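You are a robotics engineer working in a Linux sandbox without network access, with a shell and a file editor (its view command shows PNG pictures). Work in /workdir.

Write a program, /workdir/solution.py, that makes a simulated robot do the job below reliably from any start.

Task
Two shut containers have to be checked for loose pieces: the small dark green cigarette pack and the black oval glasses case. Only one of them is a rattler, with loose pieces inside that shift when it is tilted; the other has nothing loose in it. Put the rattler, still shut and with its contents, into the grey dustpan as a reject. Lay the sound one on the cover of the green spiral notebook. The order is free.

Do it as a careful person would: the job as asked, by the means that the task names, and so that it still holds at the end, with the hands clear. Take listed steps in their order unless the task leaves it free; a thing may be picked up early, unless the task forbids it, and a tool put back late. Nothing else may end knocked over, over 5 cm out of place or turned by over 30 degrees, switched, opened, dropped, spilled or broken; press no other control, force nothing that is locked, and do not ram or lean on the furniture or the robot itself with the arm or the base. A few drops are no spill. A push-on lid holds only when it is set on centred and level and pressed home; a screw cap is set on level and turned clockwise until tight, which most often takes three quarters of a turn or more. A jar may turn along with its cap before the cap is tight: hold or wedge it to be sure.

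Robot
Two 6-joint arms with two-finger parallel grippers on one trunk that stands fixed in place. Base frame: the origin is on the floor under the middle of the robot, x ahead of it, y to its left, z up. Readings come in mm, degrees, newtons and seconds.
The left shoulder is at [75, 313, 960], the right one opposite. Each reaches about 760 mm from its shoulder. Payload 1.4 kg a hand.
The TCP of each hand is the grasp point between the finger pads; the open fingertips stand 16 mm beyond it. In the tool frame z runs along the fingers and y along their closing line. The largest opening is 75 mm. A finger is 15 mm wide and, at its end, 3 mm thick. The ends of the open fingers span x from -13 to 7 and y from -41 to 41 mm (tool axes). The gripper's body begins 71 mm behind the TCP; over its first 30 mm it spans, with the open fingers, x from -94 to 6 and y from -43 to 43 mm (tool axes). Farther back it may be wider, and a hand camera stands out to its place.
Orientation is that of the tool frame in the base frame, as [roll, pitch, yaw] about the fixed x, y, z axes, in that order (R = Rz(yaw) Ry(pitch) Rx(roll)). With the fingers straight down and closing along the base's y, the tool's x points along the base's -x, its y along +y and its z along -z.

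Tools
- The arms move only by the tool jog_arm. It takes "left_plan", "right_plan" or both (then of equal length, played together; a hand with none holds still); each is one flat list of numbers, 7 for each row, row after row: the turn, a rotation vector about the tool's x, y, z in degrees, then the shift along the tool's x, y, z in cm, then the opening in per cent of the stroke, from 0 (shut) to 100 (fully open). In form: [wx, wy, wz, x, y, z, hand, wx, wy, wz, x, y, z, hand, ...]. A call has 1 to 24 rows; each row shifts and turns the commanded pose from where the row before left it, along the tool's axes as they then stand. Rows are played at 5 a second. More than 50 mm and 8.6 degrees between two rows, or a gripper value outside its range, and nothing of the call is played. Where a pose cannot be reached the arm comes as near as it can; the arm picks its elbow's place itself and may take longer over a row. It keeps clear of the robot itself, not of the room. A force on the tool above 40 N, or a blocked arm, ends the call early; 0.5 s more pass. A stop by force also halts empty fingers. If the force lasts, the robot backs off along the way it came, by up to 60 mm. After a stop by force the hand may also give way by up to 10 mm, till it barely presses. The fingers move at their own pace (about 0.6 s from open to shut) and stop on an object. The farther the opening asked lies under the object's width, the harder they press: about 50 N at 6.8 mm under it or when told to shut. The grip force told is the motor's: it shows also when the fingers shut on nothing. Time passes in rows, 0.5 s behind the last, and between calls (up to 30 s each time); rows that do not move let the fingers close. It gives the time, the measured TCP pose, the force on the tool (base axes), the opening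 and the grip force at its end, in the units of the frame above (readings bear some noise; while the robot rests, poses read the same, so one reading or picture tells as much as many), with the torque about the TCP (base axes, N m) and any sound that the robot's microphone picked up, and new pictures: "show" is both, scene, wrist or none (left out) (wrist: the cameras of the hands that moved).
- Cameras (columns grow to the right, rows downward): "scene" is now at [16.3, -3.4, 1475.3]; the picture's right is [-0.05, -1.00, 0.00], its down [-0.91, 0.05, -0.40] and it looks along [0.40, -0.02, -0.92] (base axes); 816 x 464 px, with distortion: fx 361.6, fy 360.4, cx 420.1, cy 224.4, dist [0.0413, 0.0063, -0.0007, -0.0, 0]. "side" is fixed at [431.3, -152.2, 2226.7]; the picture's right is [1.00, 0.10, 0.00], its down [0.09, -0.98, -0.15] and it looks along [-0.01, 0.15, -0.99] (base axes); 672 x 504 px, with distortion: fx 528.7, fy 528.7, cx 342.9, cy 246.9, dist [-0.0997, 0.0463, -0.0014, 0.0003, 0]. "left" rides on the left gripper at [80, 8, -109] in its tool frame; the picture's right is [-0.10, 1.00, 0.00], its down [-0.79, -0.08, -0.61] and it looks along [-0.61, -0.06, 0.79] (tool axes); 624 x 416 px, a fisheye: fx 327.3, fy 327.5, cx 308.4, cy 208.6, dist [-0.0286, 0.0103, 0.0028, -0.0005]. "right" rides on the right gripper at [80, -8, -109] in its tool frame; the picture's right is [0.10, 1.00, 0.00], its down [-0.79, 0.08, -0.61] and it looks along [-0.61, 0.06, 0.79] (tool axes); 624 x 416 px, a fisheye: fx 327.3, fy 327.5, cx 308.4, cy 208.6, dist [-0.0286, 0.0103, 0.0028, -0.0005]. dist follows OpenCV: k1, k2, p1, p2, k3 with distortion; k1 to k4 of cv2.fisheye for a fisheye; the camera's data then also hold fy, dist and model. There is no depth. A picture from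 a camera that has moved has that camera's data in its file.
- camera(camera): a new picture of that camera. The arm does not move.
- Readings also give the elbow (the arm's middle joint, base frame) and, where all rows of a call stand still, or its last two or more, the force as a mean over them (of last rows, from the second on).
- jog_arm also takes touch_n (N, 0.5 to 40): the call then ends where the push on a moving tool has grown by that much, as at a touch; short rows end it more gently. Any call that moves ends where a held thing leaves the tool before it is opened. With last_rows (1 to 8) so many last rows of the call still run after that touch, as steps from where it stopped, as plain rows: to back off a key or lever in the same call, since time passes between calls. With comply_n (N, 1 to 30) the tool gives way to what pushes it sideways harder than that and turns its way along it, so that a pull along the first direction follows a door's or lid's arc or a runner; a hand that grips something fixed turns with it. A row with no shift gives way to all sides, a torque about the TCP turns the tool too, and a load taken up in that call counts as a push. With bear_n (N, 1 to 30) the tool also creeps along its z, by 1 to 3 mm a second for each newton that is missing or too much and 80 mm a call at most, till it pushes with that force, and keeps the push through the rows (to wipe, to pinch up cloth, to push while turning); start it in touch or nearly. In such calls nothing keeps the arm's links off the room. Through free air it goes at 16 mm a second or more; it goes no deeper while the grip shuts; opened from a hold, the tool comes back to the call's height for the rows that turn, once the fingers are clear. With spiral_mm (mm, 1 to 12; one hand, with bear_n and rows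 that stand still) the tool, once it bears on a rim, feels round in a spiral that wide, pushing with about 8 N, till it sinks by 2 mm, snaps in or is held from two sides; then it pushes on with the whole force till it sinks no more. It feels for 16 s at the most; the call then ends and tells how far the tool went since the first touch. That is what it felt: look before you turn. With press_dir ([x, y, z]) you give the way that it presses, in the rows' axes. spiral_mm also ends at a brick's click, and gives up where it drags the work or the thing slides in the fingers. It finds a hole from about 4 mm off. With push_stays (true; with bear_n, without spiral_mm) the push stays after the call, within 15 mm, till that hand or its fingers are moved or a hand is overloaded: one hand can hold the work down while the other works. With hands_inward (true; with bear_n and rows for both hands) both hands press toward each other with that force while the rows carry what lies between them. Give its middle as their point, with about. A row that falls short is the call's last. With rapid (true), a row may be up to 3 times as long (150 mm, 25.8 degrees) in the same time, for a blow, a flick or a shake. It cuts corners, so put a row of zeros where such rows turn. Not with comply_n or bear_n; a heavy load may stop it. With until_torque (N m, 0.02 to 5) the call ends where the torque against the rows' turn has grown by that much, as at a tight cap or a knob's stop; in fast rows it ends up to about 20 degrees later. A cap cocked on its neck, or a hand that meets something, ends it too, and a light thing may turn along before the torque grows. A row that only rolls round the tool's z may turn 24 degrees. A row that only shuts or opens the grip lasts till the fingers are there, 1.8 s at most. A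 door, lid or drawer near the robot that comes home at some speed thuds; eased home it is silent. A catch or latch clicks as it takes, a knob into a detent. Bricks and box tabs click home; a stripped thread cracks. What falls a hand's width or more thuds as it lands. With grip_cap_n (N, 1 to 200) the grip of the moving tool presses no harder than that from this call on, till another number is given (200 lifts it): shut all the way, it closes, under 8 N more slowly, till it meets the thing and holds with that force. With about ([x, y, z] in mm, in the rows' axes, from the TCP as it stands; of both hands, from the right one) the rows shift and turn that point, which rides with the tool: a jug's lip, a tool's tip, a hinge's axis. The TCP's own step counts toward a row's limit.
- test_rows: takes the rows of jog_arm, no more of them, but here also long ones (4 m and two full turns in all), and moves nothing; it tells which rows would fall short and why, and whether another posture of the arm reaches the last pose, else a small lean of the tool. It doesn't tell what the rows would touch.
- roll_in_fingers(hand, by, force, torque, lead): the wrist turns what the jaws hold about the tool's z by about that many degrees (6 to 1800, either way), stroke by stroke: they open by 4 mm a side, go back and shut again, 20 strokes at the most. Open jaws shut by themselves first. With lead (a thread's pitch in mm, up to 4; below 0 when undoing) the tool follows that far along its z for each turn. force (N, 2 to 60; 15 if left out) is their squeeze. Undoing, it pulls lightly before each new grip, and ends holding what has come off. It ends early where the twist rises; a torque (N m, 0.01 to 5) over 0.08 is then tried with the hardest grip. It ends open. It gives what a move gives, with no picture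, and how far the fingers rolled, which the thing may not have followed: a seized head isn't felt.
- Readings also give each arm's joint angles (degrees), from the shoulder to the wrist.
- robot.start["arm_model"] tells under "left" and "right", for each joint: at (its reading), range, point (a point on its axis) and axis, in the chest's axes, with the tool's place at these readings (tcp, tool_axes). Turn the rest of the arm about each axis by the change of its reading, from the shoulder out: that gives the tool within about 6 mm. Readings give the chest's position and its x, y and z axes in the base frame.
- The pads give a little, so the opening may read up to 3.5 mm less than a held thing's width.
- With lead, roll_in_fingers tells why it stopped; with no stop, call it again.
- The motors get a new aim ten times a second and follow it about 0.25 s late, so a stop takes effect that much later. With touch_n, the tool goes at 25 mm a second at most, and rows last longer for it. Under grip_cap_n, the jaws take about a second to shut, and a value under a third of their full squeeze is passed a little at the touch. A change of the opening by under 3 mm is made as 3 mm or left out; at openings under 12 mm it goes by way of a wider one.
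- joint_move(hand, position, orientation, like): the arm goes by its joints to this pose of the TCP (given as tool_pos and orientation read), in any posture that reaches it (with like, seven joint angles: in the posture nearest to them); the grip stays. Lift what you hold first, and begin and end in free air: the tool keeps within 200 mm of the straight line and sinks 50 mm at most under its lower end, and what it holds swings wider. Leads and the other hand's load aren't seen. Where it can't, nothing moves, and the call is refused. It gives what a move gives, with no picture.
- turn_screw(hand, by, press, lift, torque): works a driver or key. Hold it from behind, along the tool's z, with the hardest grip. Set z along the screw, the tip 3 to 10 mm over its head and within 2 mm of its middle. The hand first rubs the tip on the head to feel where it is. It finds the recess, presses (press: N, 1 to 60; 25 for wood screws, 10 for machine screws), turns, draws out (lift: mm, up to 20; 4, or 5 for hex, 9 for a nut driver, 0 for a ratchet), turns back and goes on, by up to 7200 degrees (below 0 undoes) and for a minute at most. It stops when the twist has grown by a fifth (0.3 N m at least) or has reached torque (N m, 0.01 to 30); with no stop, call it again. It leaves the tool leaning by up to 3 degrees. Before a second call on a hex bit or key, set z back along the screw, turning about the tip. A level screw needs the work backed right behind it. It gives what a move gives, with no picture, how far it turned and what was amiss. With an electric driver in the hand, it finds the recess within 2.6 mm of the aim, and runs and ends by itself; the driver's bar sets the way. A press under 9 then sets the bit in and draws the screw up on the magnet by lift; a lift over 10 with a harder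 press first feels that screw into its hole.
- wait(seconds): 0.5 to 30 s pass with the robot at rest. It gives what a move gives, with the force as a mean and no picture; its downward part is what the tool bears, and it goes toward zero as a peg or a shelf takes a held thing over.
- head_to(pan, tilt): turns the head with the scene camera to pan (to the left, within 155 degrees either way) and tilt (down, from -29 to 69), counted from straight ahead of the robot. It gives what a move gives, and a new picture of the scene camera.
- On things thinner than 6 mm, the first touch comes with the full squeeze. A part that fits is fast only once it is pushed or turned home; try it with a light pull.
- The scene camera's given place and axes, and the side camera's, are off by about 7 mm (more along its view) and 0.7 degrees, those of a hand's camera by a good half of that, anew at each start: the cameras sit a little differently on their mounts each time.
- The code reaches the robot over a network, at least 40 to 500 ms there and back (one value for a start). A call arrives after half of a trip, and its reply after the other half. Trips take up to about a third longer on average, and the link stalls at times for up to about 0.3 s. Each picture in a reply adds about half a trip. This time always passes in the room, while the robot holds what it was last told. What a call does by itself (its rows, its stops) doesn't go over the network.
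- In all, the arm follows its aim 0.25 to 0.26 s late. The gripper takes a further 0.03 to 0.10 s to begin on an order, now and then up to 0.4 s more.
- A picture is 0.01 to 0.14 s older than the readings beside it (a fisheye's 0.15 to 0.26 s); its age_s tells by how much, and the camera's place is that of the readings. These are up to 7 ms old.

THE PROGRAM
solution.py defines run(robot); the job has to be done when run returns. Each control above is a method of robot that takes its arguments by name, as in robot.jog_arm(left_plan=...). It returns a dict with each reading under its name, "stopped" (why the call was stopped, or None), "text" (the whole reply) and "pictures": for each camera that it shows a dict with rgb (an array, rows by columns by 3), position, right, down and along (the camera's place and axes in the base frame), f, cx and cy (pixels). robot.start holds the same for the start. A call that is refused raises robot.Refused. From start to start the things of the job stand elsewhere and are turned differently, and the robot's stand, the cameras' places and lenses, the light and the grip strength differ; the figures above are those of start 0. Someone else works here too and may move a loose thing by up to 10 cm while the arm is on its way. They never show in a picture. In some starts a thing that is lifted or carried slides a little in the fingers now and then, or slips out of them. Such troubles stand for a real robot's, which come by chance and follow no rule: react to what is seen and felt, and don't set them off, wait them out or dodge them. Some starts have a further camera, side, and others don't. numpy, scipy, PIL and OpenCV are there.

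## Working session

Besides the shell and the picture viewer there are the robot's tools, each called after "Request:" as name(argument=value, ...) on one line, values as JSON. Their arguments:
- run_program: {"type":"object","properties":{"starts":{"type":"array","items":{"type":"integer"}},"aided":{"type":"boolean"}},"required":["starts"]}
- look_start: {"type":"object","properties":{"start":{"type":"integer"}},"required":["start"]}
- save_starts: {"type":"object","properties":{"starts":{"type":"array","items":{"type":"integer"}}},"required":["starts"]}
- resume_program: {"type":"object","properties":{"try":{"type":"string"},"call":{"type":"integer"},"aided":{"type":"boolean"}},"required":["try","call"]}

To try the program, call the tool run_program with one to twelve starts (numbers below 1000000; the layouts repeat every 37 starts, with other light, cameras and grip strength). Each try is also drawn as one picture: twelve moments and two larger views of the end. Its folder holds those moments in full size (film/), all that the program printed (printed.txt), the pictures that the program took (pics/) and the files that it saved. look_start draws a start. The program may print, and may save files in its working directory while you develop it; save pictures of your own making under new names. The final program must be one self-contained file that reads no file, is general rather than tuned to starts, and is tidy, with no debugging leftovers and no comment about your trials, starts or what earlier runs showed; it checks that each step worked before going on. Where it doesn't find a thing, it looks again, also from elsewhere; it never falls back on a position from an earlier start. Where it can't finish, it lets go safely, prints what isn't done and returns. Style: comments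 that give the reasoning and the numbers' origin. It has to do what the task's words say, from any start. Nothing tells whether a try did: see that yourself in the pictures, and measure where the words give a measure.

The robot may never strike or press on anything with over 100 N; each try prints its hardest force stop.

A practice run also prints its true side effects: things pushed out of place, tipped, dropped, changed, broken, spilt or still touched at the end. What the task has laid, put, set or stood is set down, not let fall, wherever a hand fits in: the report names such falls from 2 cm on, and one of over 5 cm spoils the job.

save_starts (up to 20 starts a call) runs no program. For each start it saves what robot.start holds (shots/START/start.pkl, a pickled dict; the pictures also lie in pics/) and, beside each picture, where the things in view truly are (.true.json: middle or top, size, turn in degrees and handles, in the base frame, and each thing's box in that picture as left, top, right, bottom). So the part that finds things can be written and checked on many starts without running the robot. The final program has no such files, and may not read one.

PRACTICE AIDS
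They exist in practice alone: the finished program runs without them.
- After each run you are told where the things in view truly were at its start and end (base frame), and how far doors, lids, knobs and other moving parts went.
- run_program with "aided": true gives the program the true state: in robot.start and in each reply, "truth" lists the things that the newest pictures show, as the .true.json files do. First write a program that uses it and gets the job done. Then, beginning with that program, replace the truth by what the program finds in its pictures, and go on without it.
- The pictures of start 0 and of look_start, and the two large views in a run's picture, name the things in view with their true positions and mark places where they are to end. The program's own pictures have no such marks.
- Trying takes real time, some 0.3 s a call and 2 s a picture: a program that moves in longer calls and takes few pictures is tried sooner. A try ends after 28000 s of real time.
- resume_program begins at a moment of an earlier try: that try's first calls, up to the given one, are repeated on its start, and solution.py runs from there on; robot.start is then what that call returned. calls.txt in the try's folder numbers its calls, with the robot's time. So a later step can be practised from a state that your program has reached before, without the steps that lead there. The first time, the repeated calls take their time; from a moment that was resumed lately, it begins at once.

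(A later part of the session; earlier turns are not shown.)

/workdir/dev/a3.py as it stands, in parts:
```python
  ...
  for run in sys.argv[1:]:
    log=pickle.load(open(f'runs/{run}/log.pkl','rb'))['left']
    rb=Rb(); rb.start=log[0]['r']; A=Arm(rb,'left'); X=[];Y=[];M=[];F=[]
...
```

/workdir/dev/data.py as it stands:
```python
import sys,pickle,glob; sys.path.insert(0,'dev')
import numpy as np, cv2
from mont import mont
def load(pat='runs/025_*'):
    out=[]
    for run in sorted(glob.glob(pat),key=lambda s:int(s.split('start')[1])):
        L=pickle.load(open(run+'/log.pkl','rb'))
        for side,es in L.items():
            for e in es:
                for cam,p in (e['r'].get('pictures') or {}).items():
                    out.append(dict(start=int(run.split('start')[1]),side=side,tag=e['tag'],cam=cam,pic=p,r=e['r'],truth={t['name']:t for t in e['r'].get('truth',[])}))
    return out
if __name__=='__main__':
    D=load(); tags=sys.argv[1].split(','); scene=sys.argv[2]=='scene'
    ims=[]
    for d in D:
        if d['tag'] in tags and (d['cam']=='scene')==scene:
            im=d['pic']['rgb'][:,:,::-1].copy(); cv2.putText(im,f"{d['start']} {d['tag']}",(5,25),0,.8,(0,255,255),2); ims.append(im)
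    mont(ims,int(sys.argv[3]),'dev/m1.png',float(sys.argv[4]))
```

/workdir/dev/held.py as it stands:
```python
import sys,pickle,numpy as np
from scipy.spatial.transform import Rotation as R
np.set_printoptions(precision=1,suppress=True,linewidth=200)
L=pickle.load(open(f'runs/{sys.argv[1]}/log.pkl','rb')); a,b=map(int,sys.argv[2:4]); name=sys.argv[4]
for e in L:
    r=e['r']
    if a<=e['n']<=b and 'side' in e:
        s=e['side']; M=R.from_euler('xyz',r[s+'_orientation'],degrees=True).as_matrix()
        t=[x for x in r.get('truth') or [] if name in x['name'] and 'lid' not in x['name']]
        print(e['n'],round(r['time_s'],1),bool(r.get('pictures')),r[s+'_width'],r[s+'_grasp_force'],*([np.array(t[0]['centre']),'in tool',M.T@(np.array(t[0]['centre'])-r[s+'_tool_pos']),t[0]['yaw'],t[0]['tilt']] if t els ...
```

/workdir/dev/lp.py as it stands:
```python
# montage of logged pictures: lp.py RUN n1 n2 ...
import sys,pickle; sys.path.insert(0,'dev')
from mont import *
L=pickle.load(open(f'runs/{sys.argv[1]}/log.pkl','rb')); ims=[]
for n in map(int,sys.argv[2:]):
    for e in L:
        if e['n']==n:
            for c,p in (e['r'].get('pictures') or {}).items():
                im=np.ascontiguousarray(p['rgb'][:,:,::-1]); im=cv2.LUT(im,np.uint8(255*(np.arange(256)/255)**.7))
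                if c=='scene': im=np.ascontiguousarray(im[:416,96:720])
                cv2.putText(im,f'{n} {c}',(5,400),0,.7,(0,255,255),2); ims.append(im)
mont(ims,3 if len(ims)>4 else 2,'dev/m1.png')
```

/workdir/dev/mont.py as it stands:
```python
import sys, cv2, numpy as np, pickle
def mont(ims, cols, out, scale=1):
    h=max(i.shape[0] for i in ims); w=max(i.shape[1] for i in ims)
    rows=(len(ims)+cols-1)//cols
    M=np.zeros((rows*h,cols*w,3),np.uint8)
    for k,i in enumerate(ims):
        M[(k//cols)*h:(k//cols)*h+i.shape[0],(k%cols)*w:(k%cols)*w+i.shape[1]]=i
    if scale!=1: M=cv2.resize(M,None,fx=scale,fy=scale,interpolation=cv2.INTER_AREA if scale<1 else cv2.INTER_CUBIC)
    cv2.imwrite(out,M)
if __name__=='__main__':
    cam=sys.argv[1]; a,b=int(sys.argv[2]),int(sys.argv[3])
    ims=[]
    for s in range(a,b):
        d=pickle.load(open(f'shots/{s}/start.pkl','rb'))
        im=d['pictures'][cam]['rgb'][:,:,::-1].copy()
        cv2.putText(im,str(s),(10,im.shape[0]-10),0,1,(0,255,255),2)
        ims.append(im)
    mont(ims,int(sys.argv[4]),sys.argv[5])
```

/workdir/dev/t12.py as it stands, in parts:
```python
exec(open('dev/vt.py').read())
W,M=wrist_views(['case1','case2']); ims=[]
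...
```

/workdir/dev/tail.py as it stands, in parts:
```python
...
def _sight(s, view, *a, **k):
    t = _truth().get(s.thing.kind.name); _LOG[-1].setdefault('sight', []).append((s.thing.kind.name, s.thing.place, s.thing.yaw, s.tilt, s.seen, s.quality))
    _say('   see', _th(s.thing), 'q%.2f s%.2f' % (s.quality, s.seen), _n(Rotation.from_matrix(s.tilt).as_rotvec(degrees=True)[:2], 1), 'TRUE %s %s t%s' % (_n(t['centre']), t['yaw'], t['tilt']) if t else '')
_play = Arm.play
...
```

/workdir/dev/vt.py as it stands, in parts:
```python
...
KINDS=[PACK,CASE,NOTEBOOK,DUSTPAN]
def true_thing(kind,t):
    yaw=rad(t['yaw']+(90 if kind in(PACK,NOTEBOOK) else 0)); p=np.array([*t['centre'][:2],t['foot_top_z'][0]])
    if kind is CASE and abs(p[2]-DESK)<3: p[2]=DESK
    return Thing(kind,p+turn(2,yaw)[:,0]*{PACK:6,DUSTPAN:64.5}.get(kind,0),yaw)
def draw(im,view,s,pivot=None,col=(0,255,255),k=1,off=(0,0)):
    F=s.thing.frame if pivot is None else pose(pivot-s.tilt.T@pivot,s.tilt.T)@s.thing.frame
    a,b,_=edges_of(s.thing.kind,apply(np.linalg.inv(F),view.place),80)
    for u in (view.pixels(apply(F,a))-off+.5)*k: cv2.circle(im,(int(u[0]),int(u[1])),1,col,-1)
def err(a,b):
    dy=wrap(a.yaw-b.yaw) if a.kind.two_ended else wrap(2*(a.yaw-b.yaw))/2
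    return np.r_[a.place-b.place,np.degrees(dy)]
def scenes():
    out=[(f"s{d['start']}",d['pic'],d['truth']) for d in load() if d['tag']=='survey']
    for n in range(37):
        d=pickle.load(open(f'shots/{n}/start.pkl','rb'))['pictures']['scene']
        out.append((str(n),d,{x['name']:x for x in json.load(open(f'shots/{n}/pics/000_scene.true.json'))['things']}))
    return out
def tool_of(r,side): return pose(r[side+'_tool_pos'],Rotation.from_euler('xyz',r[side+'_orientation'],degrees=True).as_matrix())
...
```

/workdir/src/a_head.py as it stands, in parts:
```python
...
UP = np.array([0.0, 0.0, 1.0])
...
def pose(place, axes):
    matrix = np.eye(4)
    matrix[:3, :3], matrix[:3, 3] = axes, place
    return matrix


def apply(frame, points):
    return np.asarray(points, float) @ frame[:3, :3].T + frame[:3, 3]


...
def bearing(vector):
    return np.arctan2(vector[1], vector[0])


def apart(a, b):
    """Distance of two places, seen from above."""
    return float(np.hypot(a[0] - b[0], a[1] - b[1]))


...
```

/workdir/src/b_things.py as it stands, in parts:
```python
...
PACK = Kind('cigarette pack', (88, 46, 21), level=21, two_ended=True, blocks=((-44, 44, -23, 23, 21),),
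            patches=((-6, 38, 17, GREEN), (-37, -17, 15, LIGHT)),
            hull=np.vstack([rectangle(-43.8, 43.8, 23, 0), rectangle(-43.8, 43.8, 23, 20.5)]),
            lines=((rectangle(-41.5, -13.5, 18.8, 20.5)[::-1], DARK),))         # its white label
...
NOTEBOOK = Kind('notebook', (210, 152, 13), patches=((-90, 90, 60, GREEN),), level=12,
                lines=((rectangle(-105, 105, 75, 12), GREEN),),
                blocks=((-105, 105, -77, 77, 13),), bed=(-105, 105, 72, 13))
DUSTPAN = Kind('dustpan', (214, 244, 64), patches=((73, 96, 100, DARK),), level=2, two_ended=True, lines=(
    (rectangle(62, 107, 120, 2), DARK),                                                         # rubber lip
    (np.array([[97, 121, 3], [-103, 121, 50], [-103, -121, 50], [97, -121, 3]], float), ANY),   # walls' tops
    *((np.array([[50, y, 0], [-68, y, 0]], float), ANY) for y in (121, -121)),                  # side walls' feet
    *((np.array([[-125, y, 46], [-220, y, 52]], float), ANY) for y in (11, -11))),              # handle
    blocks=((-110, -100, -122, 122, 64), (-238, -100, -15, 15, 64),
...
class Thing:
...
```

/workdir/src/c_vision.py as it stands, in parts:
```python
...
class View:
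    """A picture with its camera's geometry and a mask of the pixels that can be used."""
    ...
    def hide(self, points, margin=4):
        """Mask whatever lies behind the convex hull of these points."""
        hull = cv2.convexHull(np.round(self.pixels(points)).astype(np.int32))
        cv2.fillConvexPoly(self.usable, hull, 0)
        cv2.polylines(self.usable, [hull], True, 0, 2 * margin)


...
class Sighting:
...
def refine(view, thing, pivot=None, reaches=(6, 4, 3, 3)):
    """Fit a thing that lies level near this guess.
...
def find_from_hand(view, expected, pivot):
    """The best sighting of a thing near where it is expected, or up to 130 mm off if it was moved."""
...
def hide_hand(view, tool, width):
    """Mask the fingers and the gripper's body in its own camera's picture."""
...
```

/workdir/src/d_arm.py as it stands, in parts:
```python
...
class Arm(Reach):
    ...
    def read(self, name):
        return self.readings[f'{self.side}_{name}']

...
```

View /workdir/dev/m1.png

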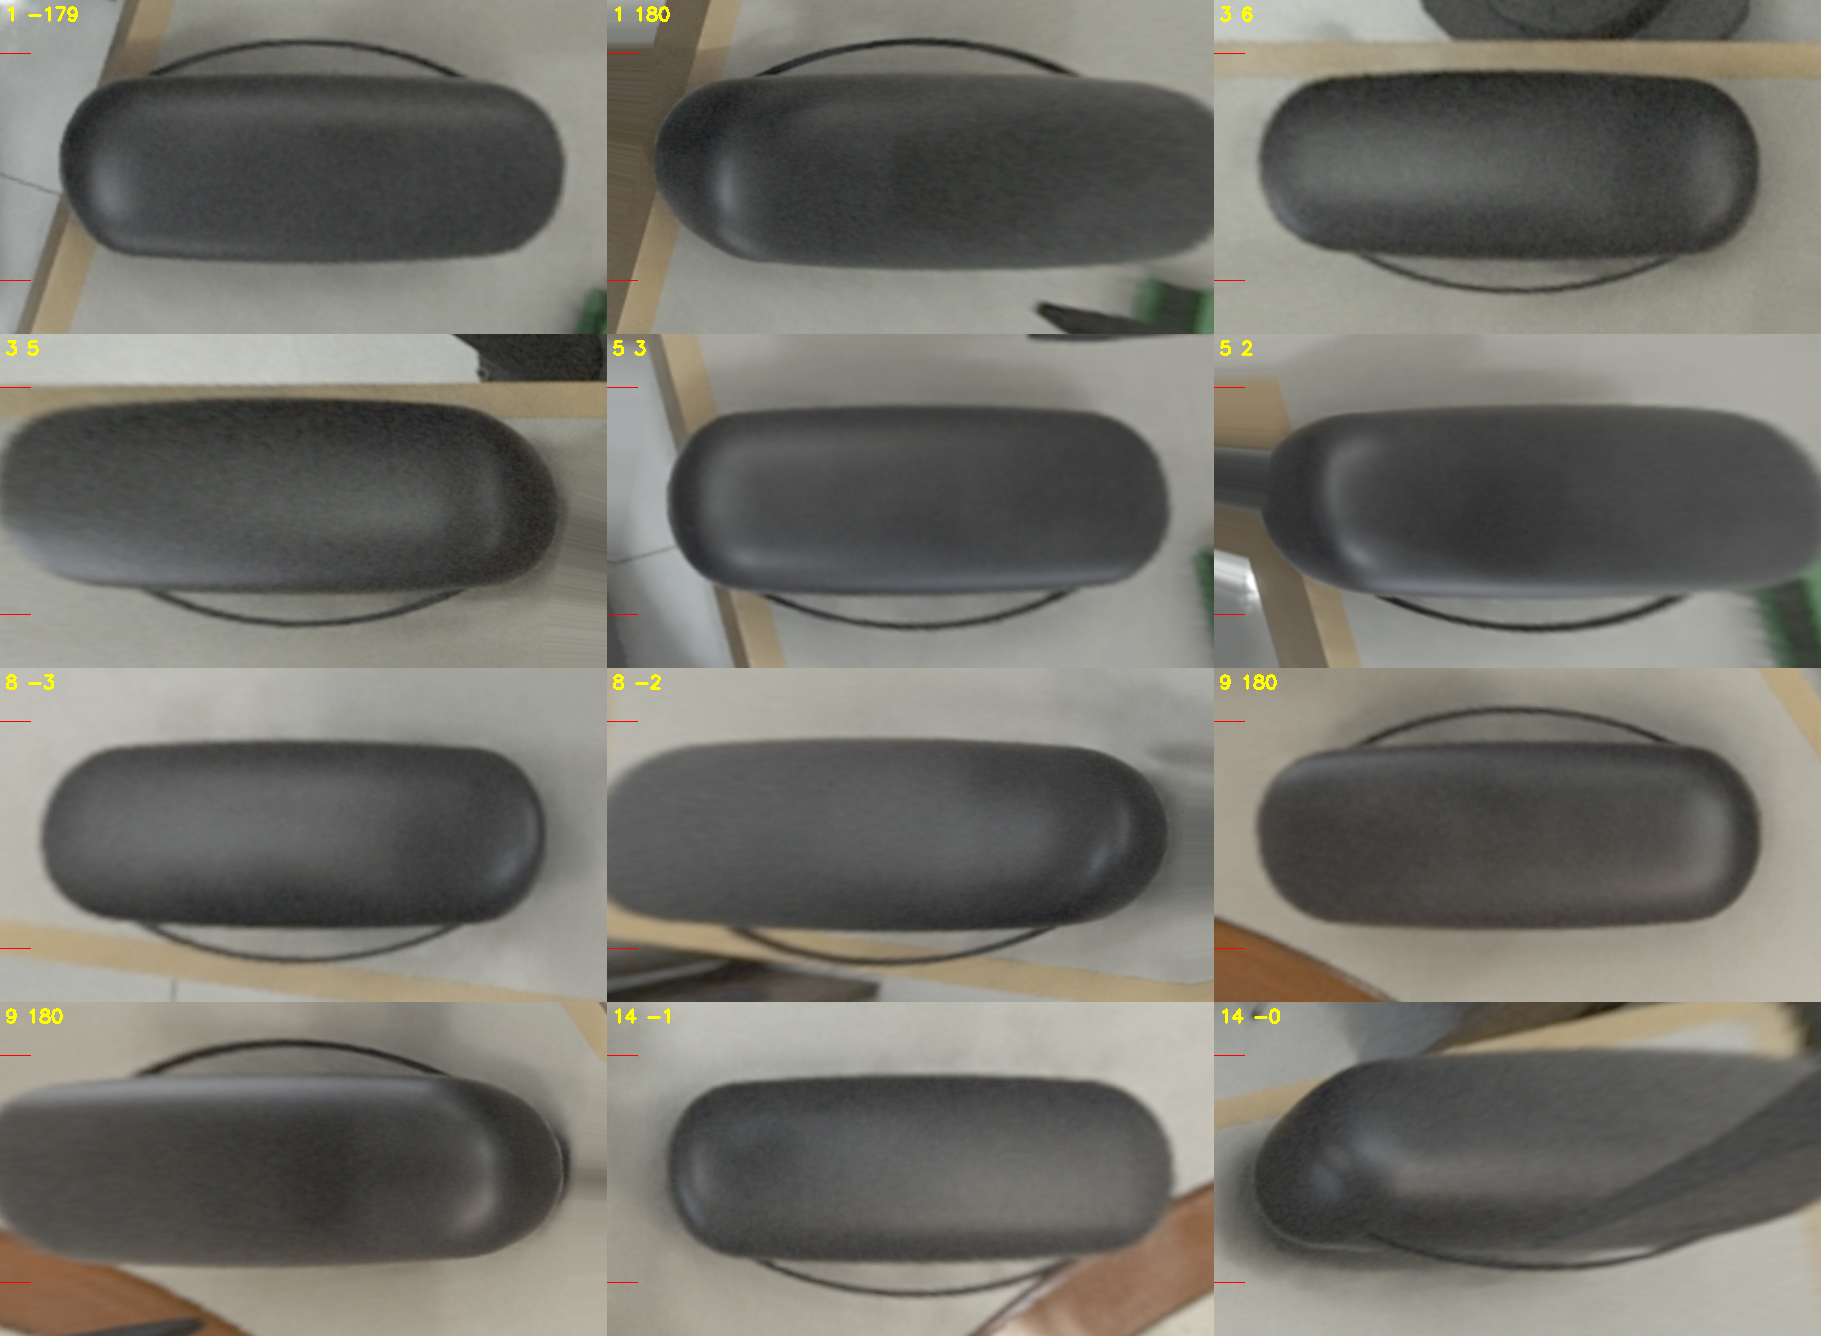

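```bash
cd /workdir && for r in "12 15" "52 55" "61 64" "70 73" "79 82" "88 93" "97 101"; do python dev/held.py 030_start5 $r case; echo; done; cut -c1-150 runs/030_start5/trace.txt | grep -v "see notebook\|see dustpan" | awk 'NR>135' | head -90
```

```text
12 23.3 True 75.0 0.2 [384. 239. 763.] in tool [-0.6  1.3 26.5] -18.0 0
13 24.8 True 75.0 0.1 [386. 229. 770.] in tool [-4.7 -8.  -6.6] -15.0 46
14 27.2 False 54.5 22.3 [390. 236. 772.] in tool [-6.2 -0.3 -9. ] -19.0 50
15 28.6 False 75.0 0.0 [392. 242. 768.] in tool [-5.   5.4 -5.1] -19.0 33

52 95.9 True 74.8 0.0 [413. 242. 763.] in tool [-2.5  2.2 23.5] -16.0 15
53 97.5 True 74.8 0.4 [412. 233. 770.] in tool [-4.4 -7.4 -8.1] -9.0 47
54 99.6 False 53.0 21.2 [417. 238. 773.] in tool [-4.9 -0.9 -9.8] -16.0 53
55 101.0 False 75.0 0.1 [420. 246. 763.] in tool [-3.1  5.6  0.1] -16.0 12

61 112.5 True 75.0 0.1 [420. 245. 763.] in tool [-2.5  1.6 23.6] -16.0 15
62 114.0 True 75.0 0.0 [420. 237. 770.] in tool [-3.6 -4.9 -7.7] -10.0 46
63 116.0 False 54.3 21.9 [423. 241. 772.] in tool [-5.  -0.3 -9.4] -15.0 51
64 117.4 False 75.0 0.1 [425. 247. 767.] in tool [-4.   5.7 -4.3] -16.0 30

70 128.8 True 75.0 0.1 [423. 246. 763.] in tool [-3.3  0.  23.9] -13.0 15
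71 130.3 True 75.0 0.2 [422. 237. 770.] in tool [-1.7 -7.  -8.2] -4.0 46
72 132.3 False 53.3 21.7 [426. 242. 773.] in tool [ -3.6  -0.1 -10.1] -12.0 53
73 133.7 False 75.0 0.1 [428. 248. 768.] in tool [-2.9  5.4 -5.2] -13.0 31

79 145.4 True 75.0 0.1 [427. 250. 763.] in tool [-1.4  1.1 24.2] -10.0 15
80 146.9 True 75.0 0.0 [426. 240. 770.] in tool [-1.6 -8.4 -9. ] -4.0 48
81 148.9 False 53.2 21.3 [430. 245. 773.] in tool [ -2.7  -1.4 -11.1] -10.0 53
82 150.3 False 75.0 0.0 [432. 252. 767.] in tool [-0.4  4.2 -5.4] -10.0 29

88 162.1 True 75.0 0.2 [430. 255. 763.] in tool [-1.5  0.9 25. ] -8.0 0
89 163.7 True 75.0 0.0 [432. 244. 770.] in tool [-3.5 -7.1 -6.4] -4.0 44
90 165.9 False 55.0 21.7 [434. 251. 771.] in tool [-5.1  0.6 -8.3] -9.0 49
91 167.2 False 75.0 0.2 [436. 256. 768.] in tool [-5.9  5.1 -5.5] -10.0 33
92 169.0 False 75.0 0.0 [436. 267. 763.] in tool [22.3 15.4 89.5] -5.0 1
93 171.2 False 75.0 0.1 [436. 267. 763.] in tool [ 205.3 -367.9  230.2] -5.0 1

97 178.7 True 75.0 0.1 [436. 267. 763.] in tool [-2.2 -0.3 24.7] -5.0 1
98 180.2 True 74.9 0.0 [436. 260. 763.] in tool [ 0.4 -6.2 -1.1] -3.0 15
99 182.2 False 59.5 22.1 [437. 264. 763.] in tool [ 1.3 -1.2 -1.7] -4.0 11
100 183.8 False 59.5 21.6 [432. 265. 832.] in tool [ 2.5 -0.7 -1.5] -4.0 11
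101 186.7 True 59.1 22.3 [520.  67. 835.] in tool [ 6.  -5.3  4.5] -3.0 8

81 l t148.9 n3 at[431 246 762] err[1 -4 4] e116 F[-4 1 2] w53.2 g21  
!! pick_up the fingers missed the glasses case
== recover
82 l t150.3 n3 at[433 248 762] err[3 -3 4] e116 F[0 -0 2] w75.0 g0  
83 l t152.1 n6 at[427 250 853] err[-3 -0 -6] e108 F[-1 -0 -3] w75.0 g0  
== survey
84 l t154.4 n8 at[148 570 1001] err[1 3 -3] e87 F[-2 -3 -4] w75.0 g0  
   see pack [628 282 743] -17 q0.96 s1.00 [0.0 0.0] TRUE [613 287 753] -107.0 t0
   see case [440 252 743] 172 q0.99 s1.00 [0.0 0.0] TRUE [430 255 763] -8.0 t0
== pick_up case [429 253 733] 172
86 l t159.2 n8 at[383 261 859] err[5 1 5] e123 F[1 1 2] w75.0 g0  
   see case [429 255 734] 174 q0.86 s1.00 [0.3 -2.2] TRUE [430 255 763] -8.0 t0
87 l t160.8 n4 at[404 258 811] err[-2 2 2] e120 F[-6 1 2] w75.0 g0  
   see case [430 254 736] 174 q0.83 s1.00 [0.1 -2.7] TRUE [430 255 763] -8.0 t0
88 l t162.1 n3 at[421 255 786] err[-3 2 3] e117 F[-4 2 1] w75.0 g0  
   see case [430 254 738] 174 q0.79 s1.00 [-0.1 -2.7] TRUE [430 255 763] -8.0 t0
89 l t163.7 n4 at[431 251 763] err[-1 -1 5] e116 F[-3 1 3] w75.0 g0  
90 l t165.9 n3 at[432 250 762] err[-0 -2 4] e115 F[-3 1 0] w55.0 g22  
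!! pick_up the fingers missed the glasses case
== recover
91 l t167.2 n3 at[432 251 761] err[-0 -1 3] e115 F[-2 -0 2] w75.0 g0  
92 l t169.0 n6 at[430 253 855] err[-2 1 -5] e107 F[0 -0 -2] w75.0 g0  
== survey
93 l t171.2 n8 at[148 569 1001] err[1 1 -3] e88 F[1 4 0] w75.0 g0  
   see pack [628 282 743] -17 q0.97 s1.00 [0.0 0.0] TRUE [613 287 753] -107.0 t0
   see case [446 264 743] 175 q0.95 s1.00 [0.0 0.0] TRUE [436 267 763] -5.0 t1
== pick_up case [436 267 734] 175
95 l t175.9 n8 at[390 270 858] err[6 -1 3] e122 F[2 1 1] w75.0 g0  
   see case [435 266 732] -3 q0.88 s1.00 [0.1 -2.6] TRUE [436 267 763] -5.0 t1
96 l t177.4 n4 at[409 268 811] err[-2 -0 2] e118 F[-4 -0 1] w75.0 g0  
   see case [436 266 736] 177 q0.86 s1.00 [0.2 -2.8] TRUE [436 267 763] -5.0 t1
97 l t178.7 n3 at[427 268 786] err[-3 1 2] e115 F[-3 0 1] w75.0 g0  
   see case [436 267 738] 177 q0.81 s1.00 [0.1 -3.3] TRUE [436 267 763] -5.0 t1
98 l t180.2 n4 at[437 266 762] err[-2 0 4] e114 F[-3 1 1] w74.9 g0  
99 l t182.2 n3 at[439 265 762] err[-0 -1 3] e113 F[-2 -0 2] w59.5 g22  
100 l t183.8 n5 at[435 266 831] err[-4 -0 -7] e108 F[-4 1 -3] w59.5 g22  
== set_down case [524 74 745] 180
101 l t186.7 n7 at[524 72 841] err[-2 0 1] e52 F[-6 3 -1] w59.1 g22  
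103 l t188.2 n4 at[527 71 796] err[-2 -1 2] e58 F[7 -3 -1] w59.1 g22  
105 l t189.1 n1 at[526 72 789] err[-2 -1 4] e59 F[-1 0 0] w59.1 g22  
106 l t189.8 n1 at[527 72 782] err[-2 -1 6] e59 F[-3 2 1] w59.1 g22  
107 l t190.6 n1 at[527 71 782] err[-1 -2 15] e59 F[3 -2 4] w59.1 g22  
108 l t191.3 n1 at[527 72 781] err[-1 -2 23] e59 F[3 -1 8] w59.1 g22  
109 l t192.1 n1 at[527 72 781] err[-1 -2 32] e59 F[2 -1 12] w59.1 g23  
110 l t193.1 n2 at[527 72 781] err[-1 -2 11] e59 F[-4 2 5] w59.1 g22  
111 l t194.5 n3 at[530 71 779] err[2 -3 9] e60 F[1 -2 2] w75.0 g0  
112 l t196.1 n5 at[525 74 849] err[-3 0 -11] e50 F[2 -0 -2] w75.0 g0  
== survey
113 l t199.5 n14 at[148 572 1004] err[1 5 0] e86 F[2 6 2] w75.0 g0  
   see pack [628 282 743] -17 q0.97 s1.00 [0.0 0.0] TRUE [613 287 753] -107.0 t0
   see case [541 64 743] 176 q0.93 s1.00 [0.0 0.0] TRUE [522 64 776] -3.0 t0
== pick_up pack [617 285 732] -17
115 l t204.8 n11 at[554 306 844] err[-1 2 1] e84 F[-4 -1 -0] w75.0 g0  
   see pack [621 288 739] -15 q1.00 s1.00 [1.1 -4.3] TRUE [613 287 753] -107.0 t0
116 l t206.4 n4 at[598 295 818] err[-1 2 5] e62 F[-7 -0 0] w75.0 g0  
   see pack [620 285 739] -15 q1.00 s1.00 [1.3 -5.0] TRUE [613 287 753] -107.0 t0
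117 l t207.8 n3 at[608 289 784] err[-3 1 3] e56 F[-8 -0 1] w75.0 g0  
   see pack [619 285 739] -15 q1.00 s1.00 [1.4 -4.6] TRUE [613 287 753] -107.0 t0
118 l t209.4 n4 at[621 285 762] err[-1 1 5] e49 F[-7 -0 2] w75.0 g0  
119 l t212.6 n3 at[625 285 761] err[3 1 5] e49 F[-3 1 0] w45.9 g15  
120 l t214.1 n5 at[619 285 819] err[-3 1 -17] e38 F[6 1 -2] w45.9 g16  
== signs_of_loose_pieces
121 l t216.4 n8 at[461 82 832] err[2 1 -3] e84 F[9 -5 -1] w45.9 g15  
123 l t222.9 n27 at[457 82 838] err[-2 1 2] e86 F[-4 2 0] w45.8 g15  
124 l t227.7 n21 at[458 82 837] err[-1 1 1] e86 F[-4 1 0] w45.8 g15  
126 l t234.2 n27 at[458 82 840] err[-1 1 4] e86 F[-5 2 1] w45.8 g15  
127 l t239.0 n21 at[457 82 839] err[-3 1 3] e86 F[-7 4 -0] w45.4 g13  
  -> 0.05
== set_down pack [352 -55 739] 0
128 l t242.1 n11 at[358 -52 836] err[0 1 5] e88 F[-2 3 1] w45.4 g13  
130 l t243.6 n4 at[359 -56 790] err[2 -2 8] e90 F[1 -0 2] w45.4 g13  
132 l t244.5 n1 at[358 -54 781] err[2 -2 7] e91 F[0 0 1] w45.4 g12  
133 l t245.2 n1 at[358 -54 772] err[2 -3 8] e91 F[1 -0 2] w45.4 g13  
134 l t246.0 n1 at[359 -55 772] err[3 -4 16] e92 F[-0 1 6] w45.4 g12  
135 l t246.8 n1 at[361 -56 770] err[5 -5 24] e92 F[-3 4 8] w45.4 g13  
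136 l t247.5 n1 at[361 -55 770] err[6 -5 12] e92 F[-0 -0 4] w45.4 g13  
137 l t249.1 n3 at[361 -55 770] err[5 -5 11] e92 F[-2 2 2] w75.0 g0  
138 l t250.6 n5 at[354 -46 839] err[-1 5 -9] e86 F[-0 1 -3] w75.0 g0  
== survey
139 l t254.2 n15 at[148 568 1000] err[1 1 -4] e88 F[0 -1 -3] w75.0 g0  
   see pack [361 -61 743] -2 q0.80 s1.00 [0.0 0.0] TRUE [345 -61 753] -91.0 t0
   see case [541 64 743] 177 q0.93 s1.00 [0.0 0.0] TRUE [522 64 776] -3.0 t0
== pick_up pack [361 -61 743] -2
141 r t260.4 n12 at[327 -60 872] err[-0 -0 2] e102 F[-2 -2 0] w75.0 g0  
   see pack [352 -51 748] -3 q0.86 s1.00 [-2.1 -1.3] TRUE [345 -61 753] -91.0 t0
142 r t262.0 n4 at[341 -54 827] err[-3 -1 0] e101 F[-4 -3 1] w75.0 g0  
   see pack [350 -51 748] -3 q0.84 s1.00 [-1.9 -1.0] TRUE [345 -61 753] -91.0 t0
143 r t263.4 n3 at[350 -48 801] err[2 2 4] e102 F[-0 0 2] w75.0 g0  
   see pack [348 -51 748] -3 q0.85 s1.00 [-2.2 -0.9] TRUE [345 -61 753] -91.0 t0
144 r t265.1 n5 at[347 -51 769] err[1 2 5] e105 F[0 0 2] w75.0 g0  
```

```bash
cd /workdir
cat > dev/t13.py <<'E'
exec(open('dev/vt.py').read())
np.set_printoptions(precision=1,suppress=True,linewidth=200)
K={k.name:k for k in KINDS}; ims=[]
for run in sys.argv[1:]:
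  L=pickle.load(open(f'runs/{run}/log.pkl','rb')); truth={}
  for e in L:
    r=e['r']; truth.update({t['name']:t for t in r.get('truth') or []})
    if e.get('load') and r.get('pictures'):
        s=e['side']; T=tool_of(r,s); v=View(r['pictures'][s]); v.place=v.place-T[:3,:3]@e['mount']; hide_hand(v,T,r[s+'_width'])
        kind=K[e['load']]; F=T@np.linalg.inv(e['grip']); th=Thing(kind,F[:3,3],bearing(F[:3,0]))
        S=[refine(v,replace(th,place=th.place-d*UP),T[:3,3],(12,8,5,3,3)) for d in (0,8)]
        b=max(S,key=rank); t=truth[kind.name]
        im=cv2.LUT(np.ascontiguousarray(r['pictures'][s]['rgb'][:,:,::-1]),np.uint8(255*(np.arange(256)/255)**.7)); draw(im,v,b,T[:3,3])
        out=[run[-7:],e['n'],kind.name[-4:],'sunk %.1f true %.1f'%(th.place[2]-b.thing.place[2],th.place[2]-t['centre'][2]+kind.size[2]/2),'q%.2f s%.2f'%(b.quality,b.seen),Rotation.from_matrix(b.tilt).as_rotvec(degrees=True)[:2]]
        v.hide(apply(pose(T[:3,3]-b.tilt.T@T[:3,3],b.tilt.T)@b.thing.frame,kind.hull),8)
        for g in (NOTEBOOK,DUSTPAN):
            G=true_thing(g,truth[g.name])
            if apart(G.place,T[:3,3])<130:
                c=find_from_hand(v,replace(G,place=G.place+[12,-15,3],yaw=G.yaw+.04),T[:3,3]); draw(im,v,c,T[:3,3],(255,0,255))
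                out+=[g.name,err(c.thing,G),'q%.2f s%.2f'%(c.quality,c.seen),'rel true',(G.place-t['centre'])[:2],'est',(c.thing.place-b.thing.place)[:2]]
        print(*out); cv2.putText(im,str(e['n']),(5,400),0,.7,(0,255,255),2); ims.append(im)
mont(ims[:12],3,'dev/m1.png')
E
python dev/t13.py 030_start5 030_start19
```

```text
_start5 30 case sunk 20.9 true 14.4 q0.79 s0.80 [-0.9  2.5] notebook [-1.7  6.  -3.9  2.8] q0.94 s0.44 rel true [ 4. -2.] est [0.1 1.1]
_start5 32 case sunk 19.2 true 14.0 q0.59 s0.79 [-0.8  1.8] notebook [-11.1   5.4  -4.    2.8] q0.98 s0.44 rel true [0. 0.] est [-14.5   3.3]
_start5 39 case sunk 13.9 true 12.4 q0.50 s0.78 [0.3 0.7]
_start5 40 case sunk 20.0 true 10.6 q0.76 s0.81 [-0.9 -1.1]
_start5 101 case sunk 7.2 true 1.4 q0.75 s0.73 [-0.4 -1.5] notebook [-15.7   5.9  -0.5   1.8] q0.87 s0.33 rel true [10.  3.] est [-9.7  4.3]
_start5 103 case sunk 6.6 true 2.0 q0.78 s0.74 [-0.4 -1.1] notebook [-33.    5.9  -5.7   2.8] q0.92 s0.41 rel true [8. 4.] est [-29.5   5.5]
_start5 128 pack sunk 4.3 true 5.9 q0.48 s0.78 [ 0.8 -0.7]
_start5 130 pack sunk 6.5 true 6.0 q0.63 s0.79 [ 1.6 -4.8]
_start5 147 pack sunk 2.8 true 4.3 q0.75 s0.73 [-1.2  1.1] dustpan [-0.1  3.8  2.2 -1.4] q0.78 s0.52 rel true [10.   6.5] est [ 2.3 11.2]
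_start5 149 pack sunk 2.3 true 4.3 q0.66 s0.75 [-0.2  2. ] dustpan [ 0.2  2.6  1.1 -1.5] q0.71 s0.52 rel true [4.  8.5] est [-2.6 12.8]
start19 40 case sunk 5.6 true 10.3 q0.66 s0.73 [-0.9 -0.1] notebook [ 2.1  0.3  1.2 -1.9] q0.88 s0.28 rel true [ 5. -5.] est [ 7.5 -0.1]
start19 42 case sunk 8.0 true 9.6 q0.73 s0.72 [-0.2  2.4] notebook [-23.1   4.1   2.   -2.6] q0.96 s0.43 rel true [ 2. -4.] est [-20.7   3. ]
```

View /workdir/dev/m1.png

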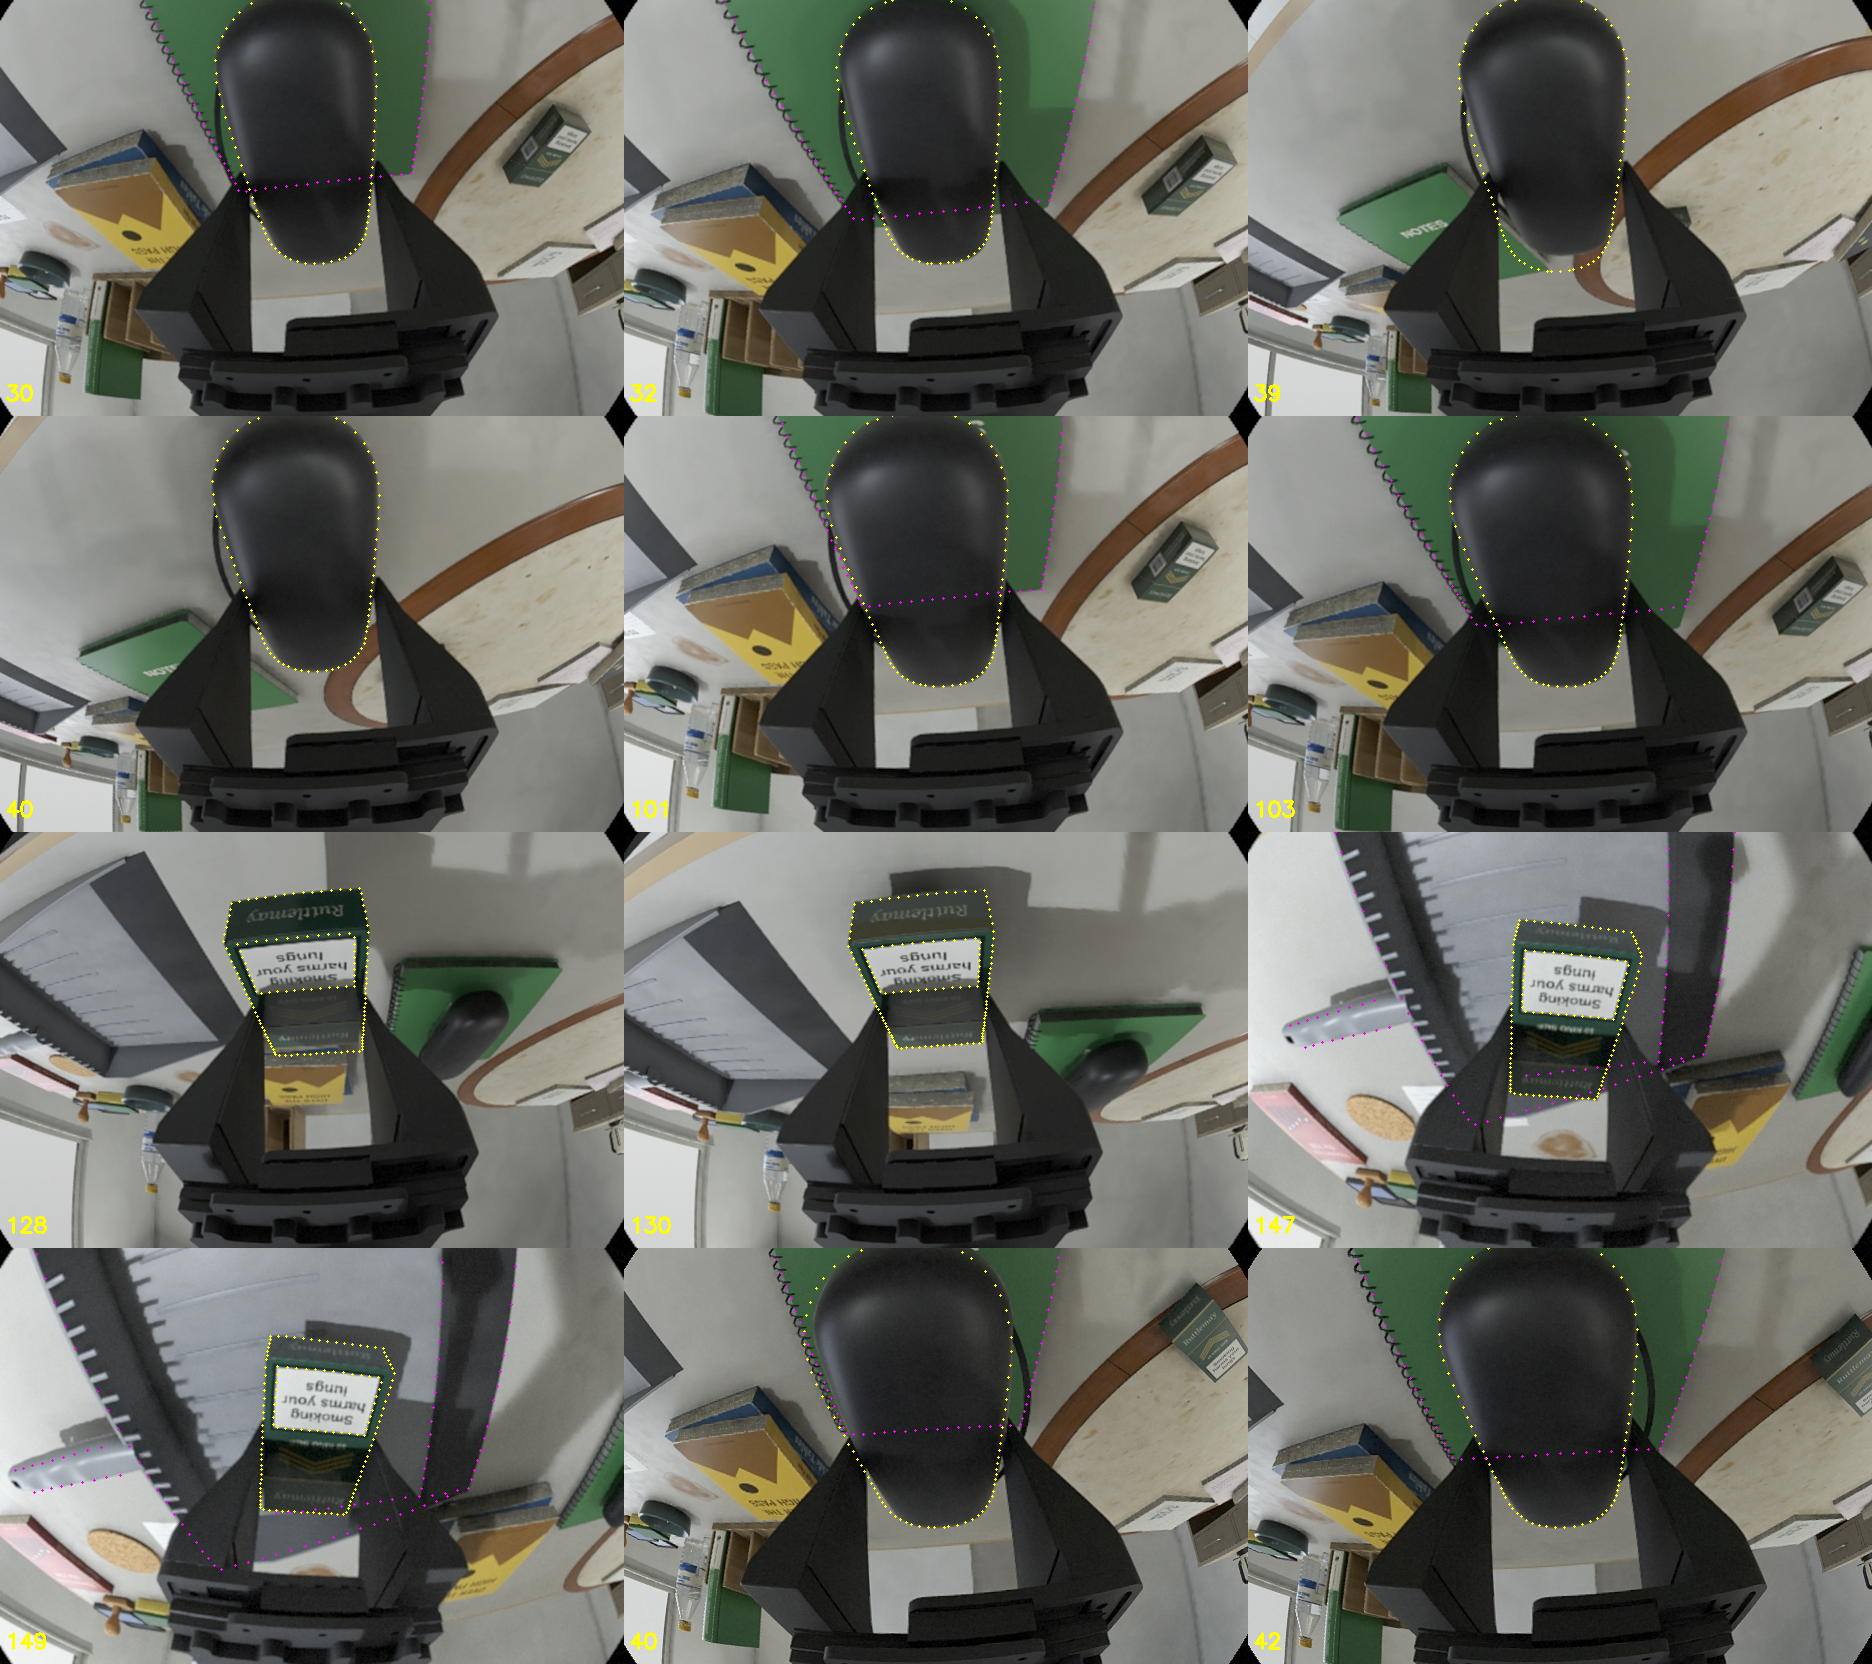

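```bash
cd /workdir && python dev/lp.py 030_start5 31 33 102 129 148 150 && cp dev/m1.png dev/m2.png && python dev/lp.py 030_start19 41 43 67 9 && python -c "
import cv2,numpy as np
a=cv2.imread('dev/m2.png');b=cv2.imread('dev/m1.png')
r=np.hstack([b[:416,:624],b[416:,:624],b[416:,624:]]); cv2.imwrite('dev/m1.png',np.vstack([a,r]))"
```

```text
(no output)
```

View /workdir/dev/m1.png

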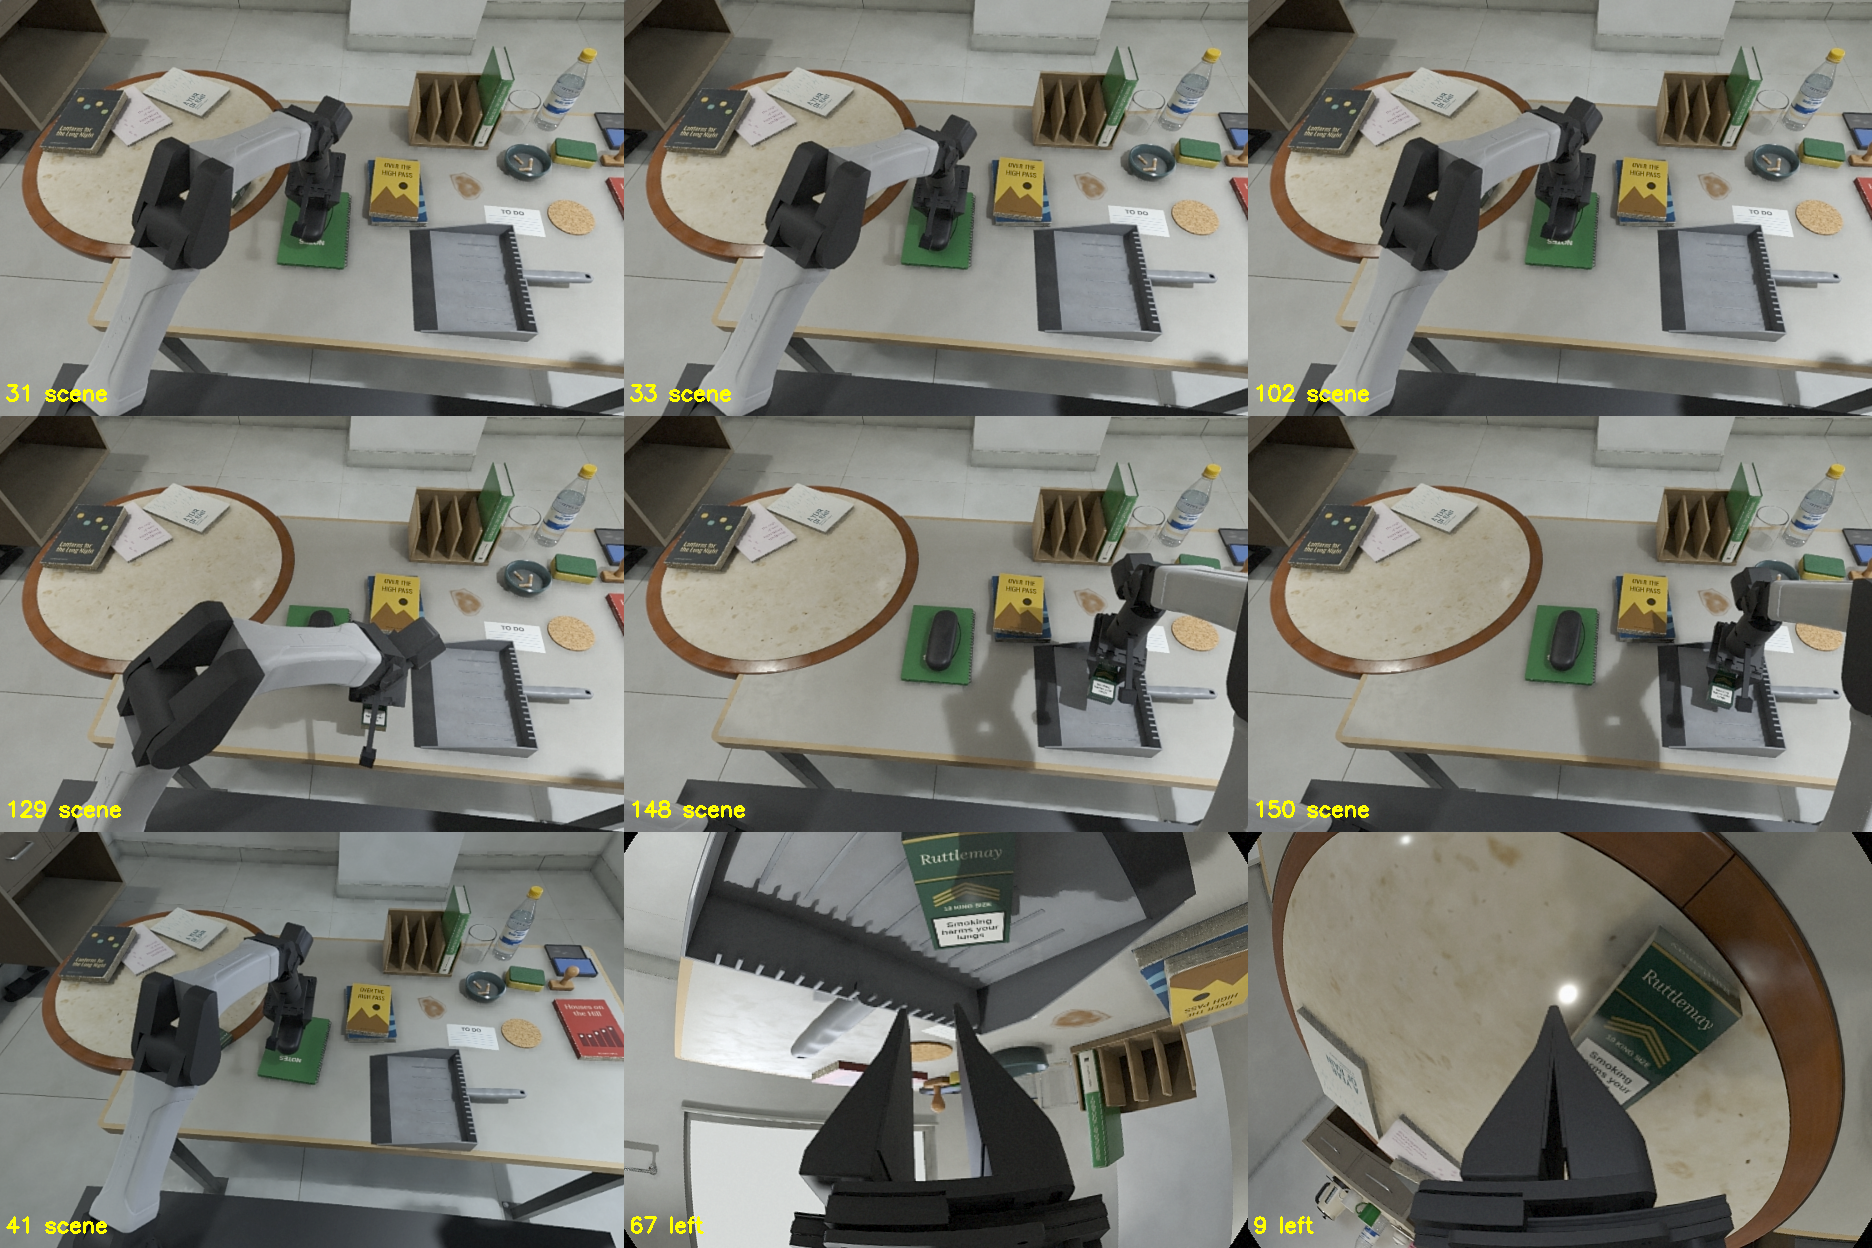

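```bash
cd /workdir && cat > dev/ov.py <<'E'
# overlays of logged sightings: ov.py RUN n1 n2 ...
exec(open('dev/vt.py').read())
K={k.name:k for k in KINDS}; ims=[]
for a in sys.argv[1:]:
    if '_' in a: L=pickle.load(open(f'runs/{a}/log.pkl','rb')); continue
    for e in L:
        if e['n']!=int(a): continue
        r=e['r']
        for c,p in r['pictures'].items():
            v=View(p); piv=None; im=cv2.LUT(np.ascontiguousarray(p['rgb'][:,:,::-1]),np.uint8(255*(np.arange(256)/255)**.7))
            if c!='scene': T=tool_of(r,c); v.place=v.place-T[:3,:3]@e['mount']; piv=T[:3,3]; hide_hand(v,T,r[c+'_width'])
            for k,(nm,pl,yaw,tilt,seen,q) in enumerate(e.get('sight',[])):
                draw(im,v,Sighting(Thing(K.get(nm,PACK),pl,yaw),tilt,seen,q),piv); cv2.putText(im,'%s q%.2f s%.2f'%(nm[-5:],q,seen),(100,20+18*k),0,.55,(0,255,255),2)
            im[...,2]=np.where(cv2.morphologyEx(v.usable,cv2.MORPH_GRADIENT,np.ones((2,2)))>0,255,im[...,2])
            if c=='scene': im=np.ascontiguousarray(im[:416,96:720])
            cv2.putText(im,f'{a} {c}',(5,400),0,.7,(0,255,255),2); ims.append(im)
mont(ims,3 if len(ims)>4 else 2,'dev/m1.png')
E
python dev/ov.py 030_start19 4 5 13 14 18 29
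```

```text
(no output)
```

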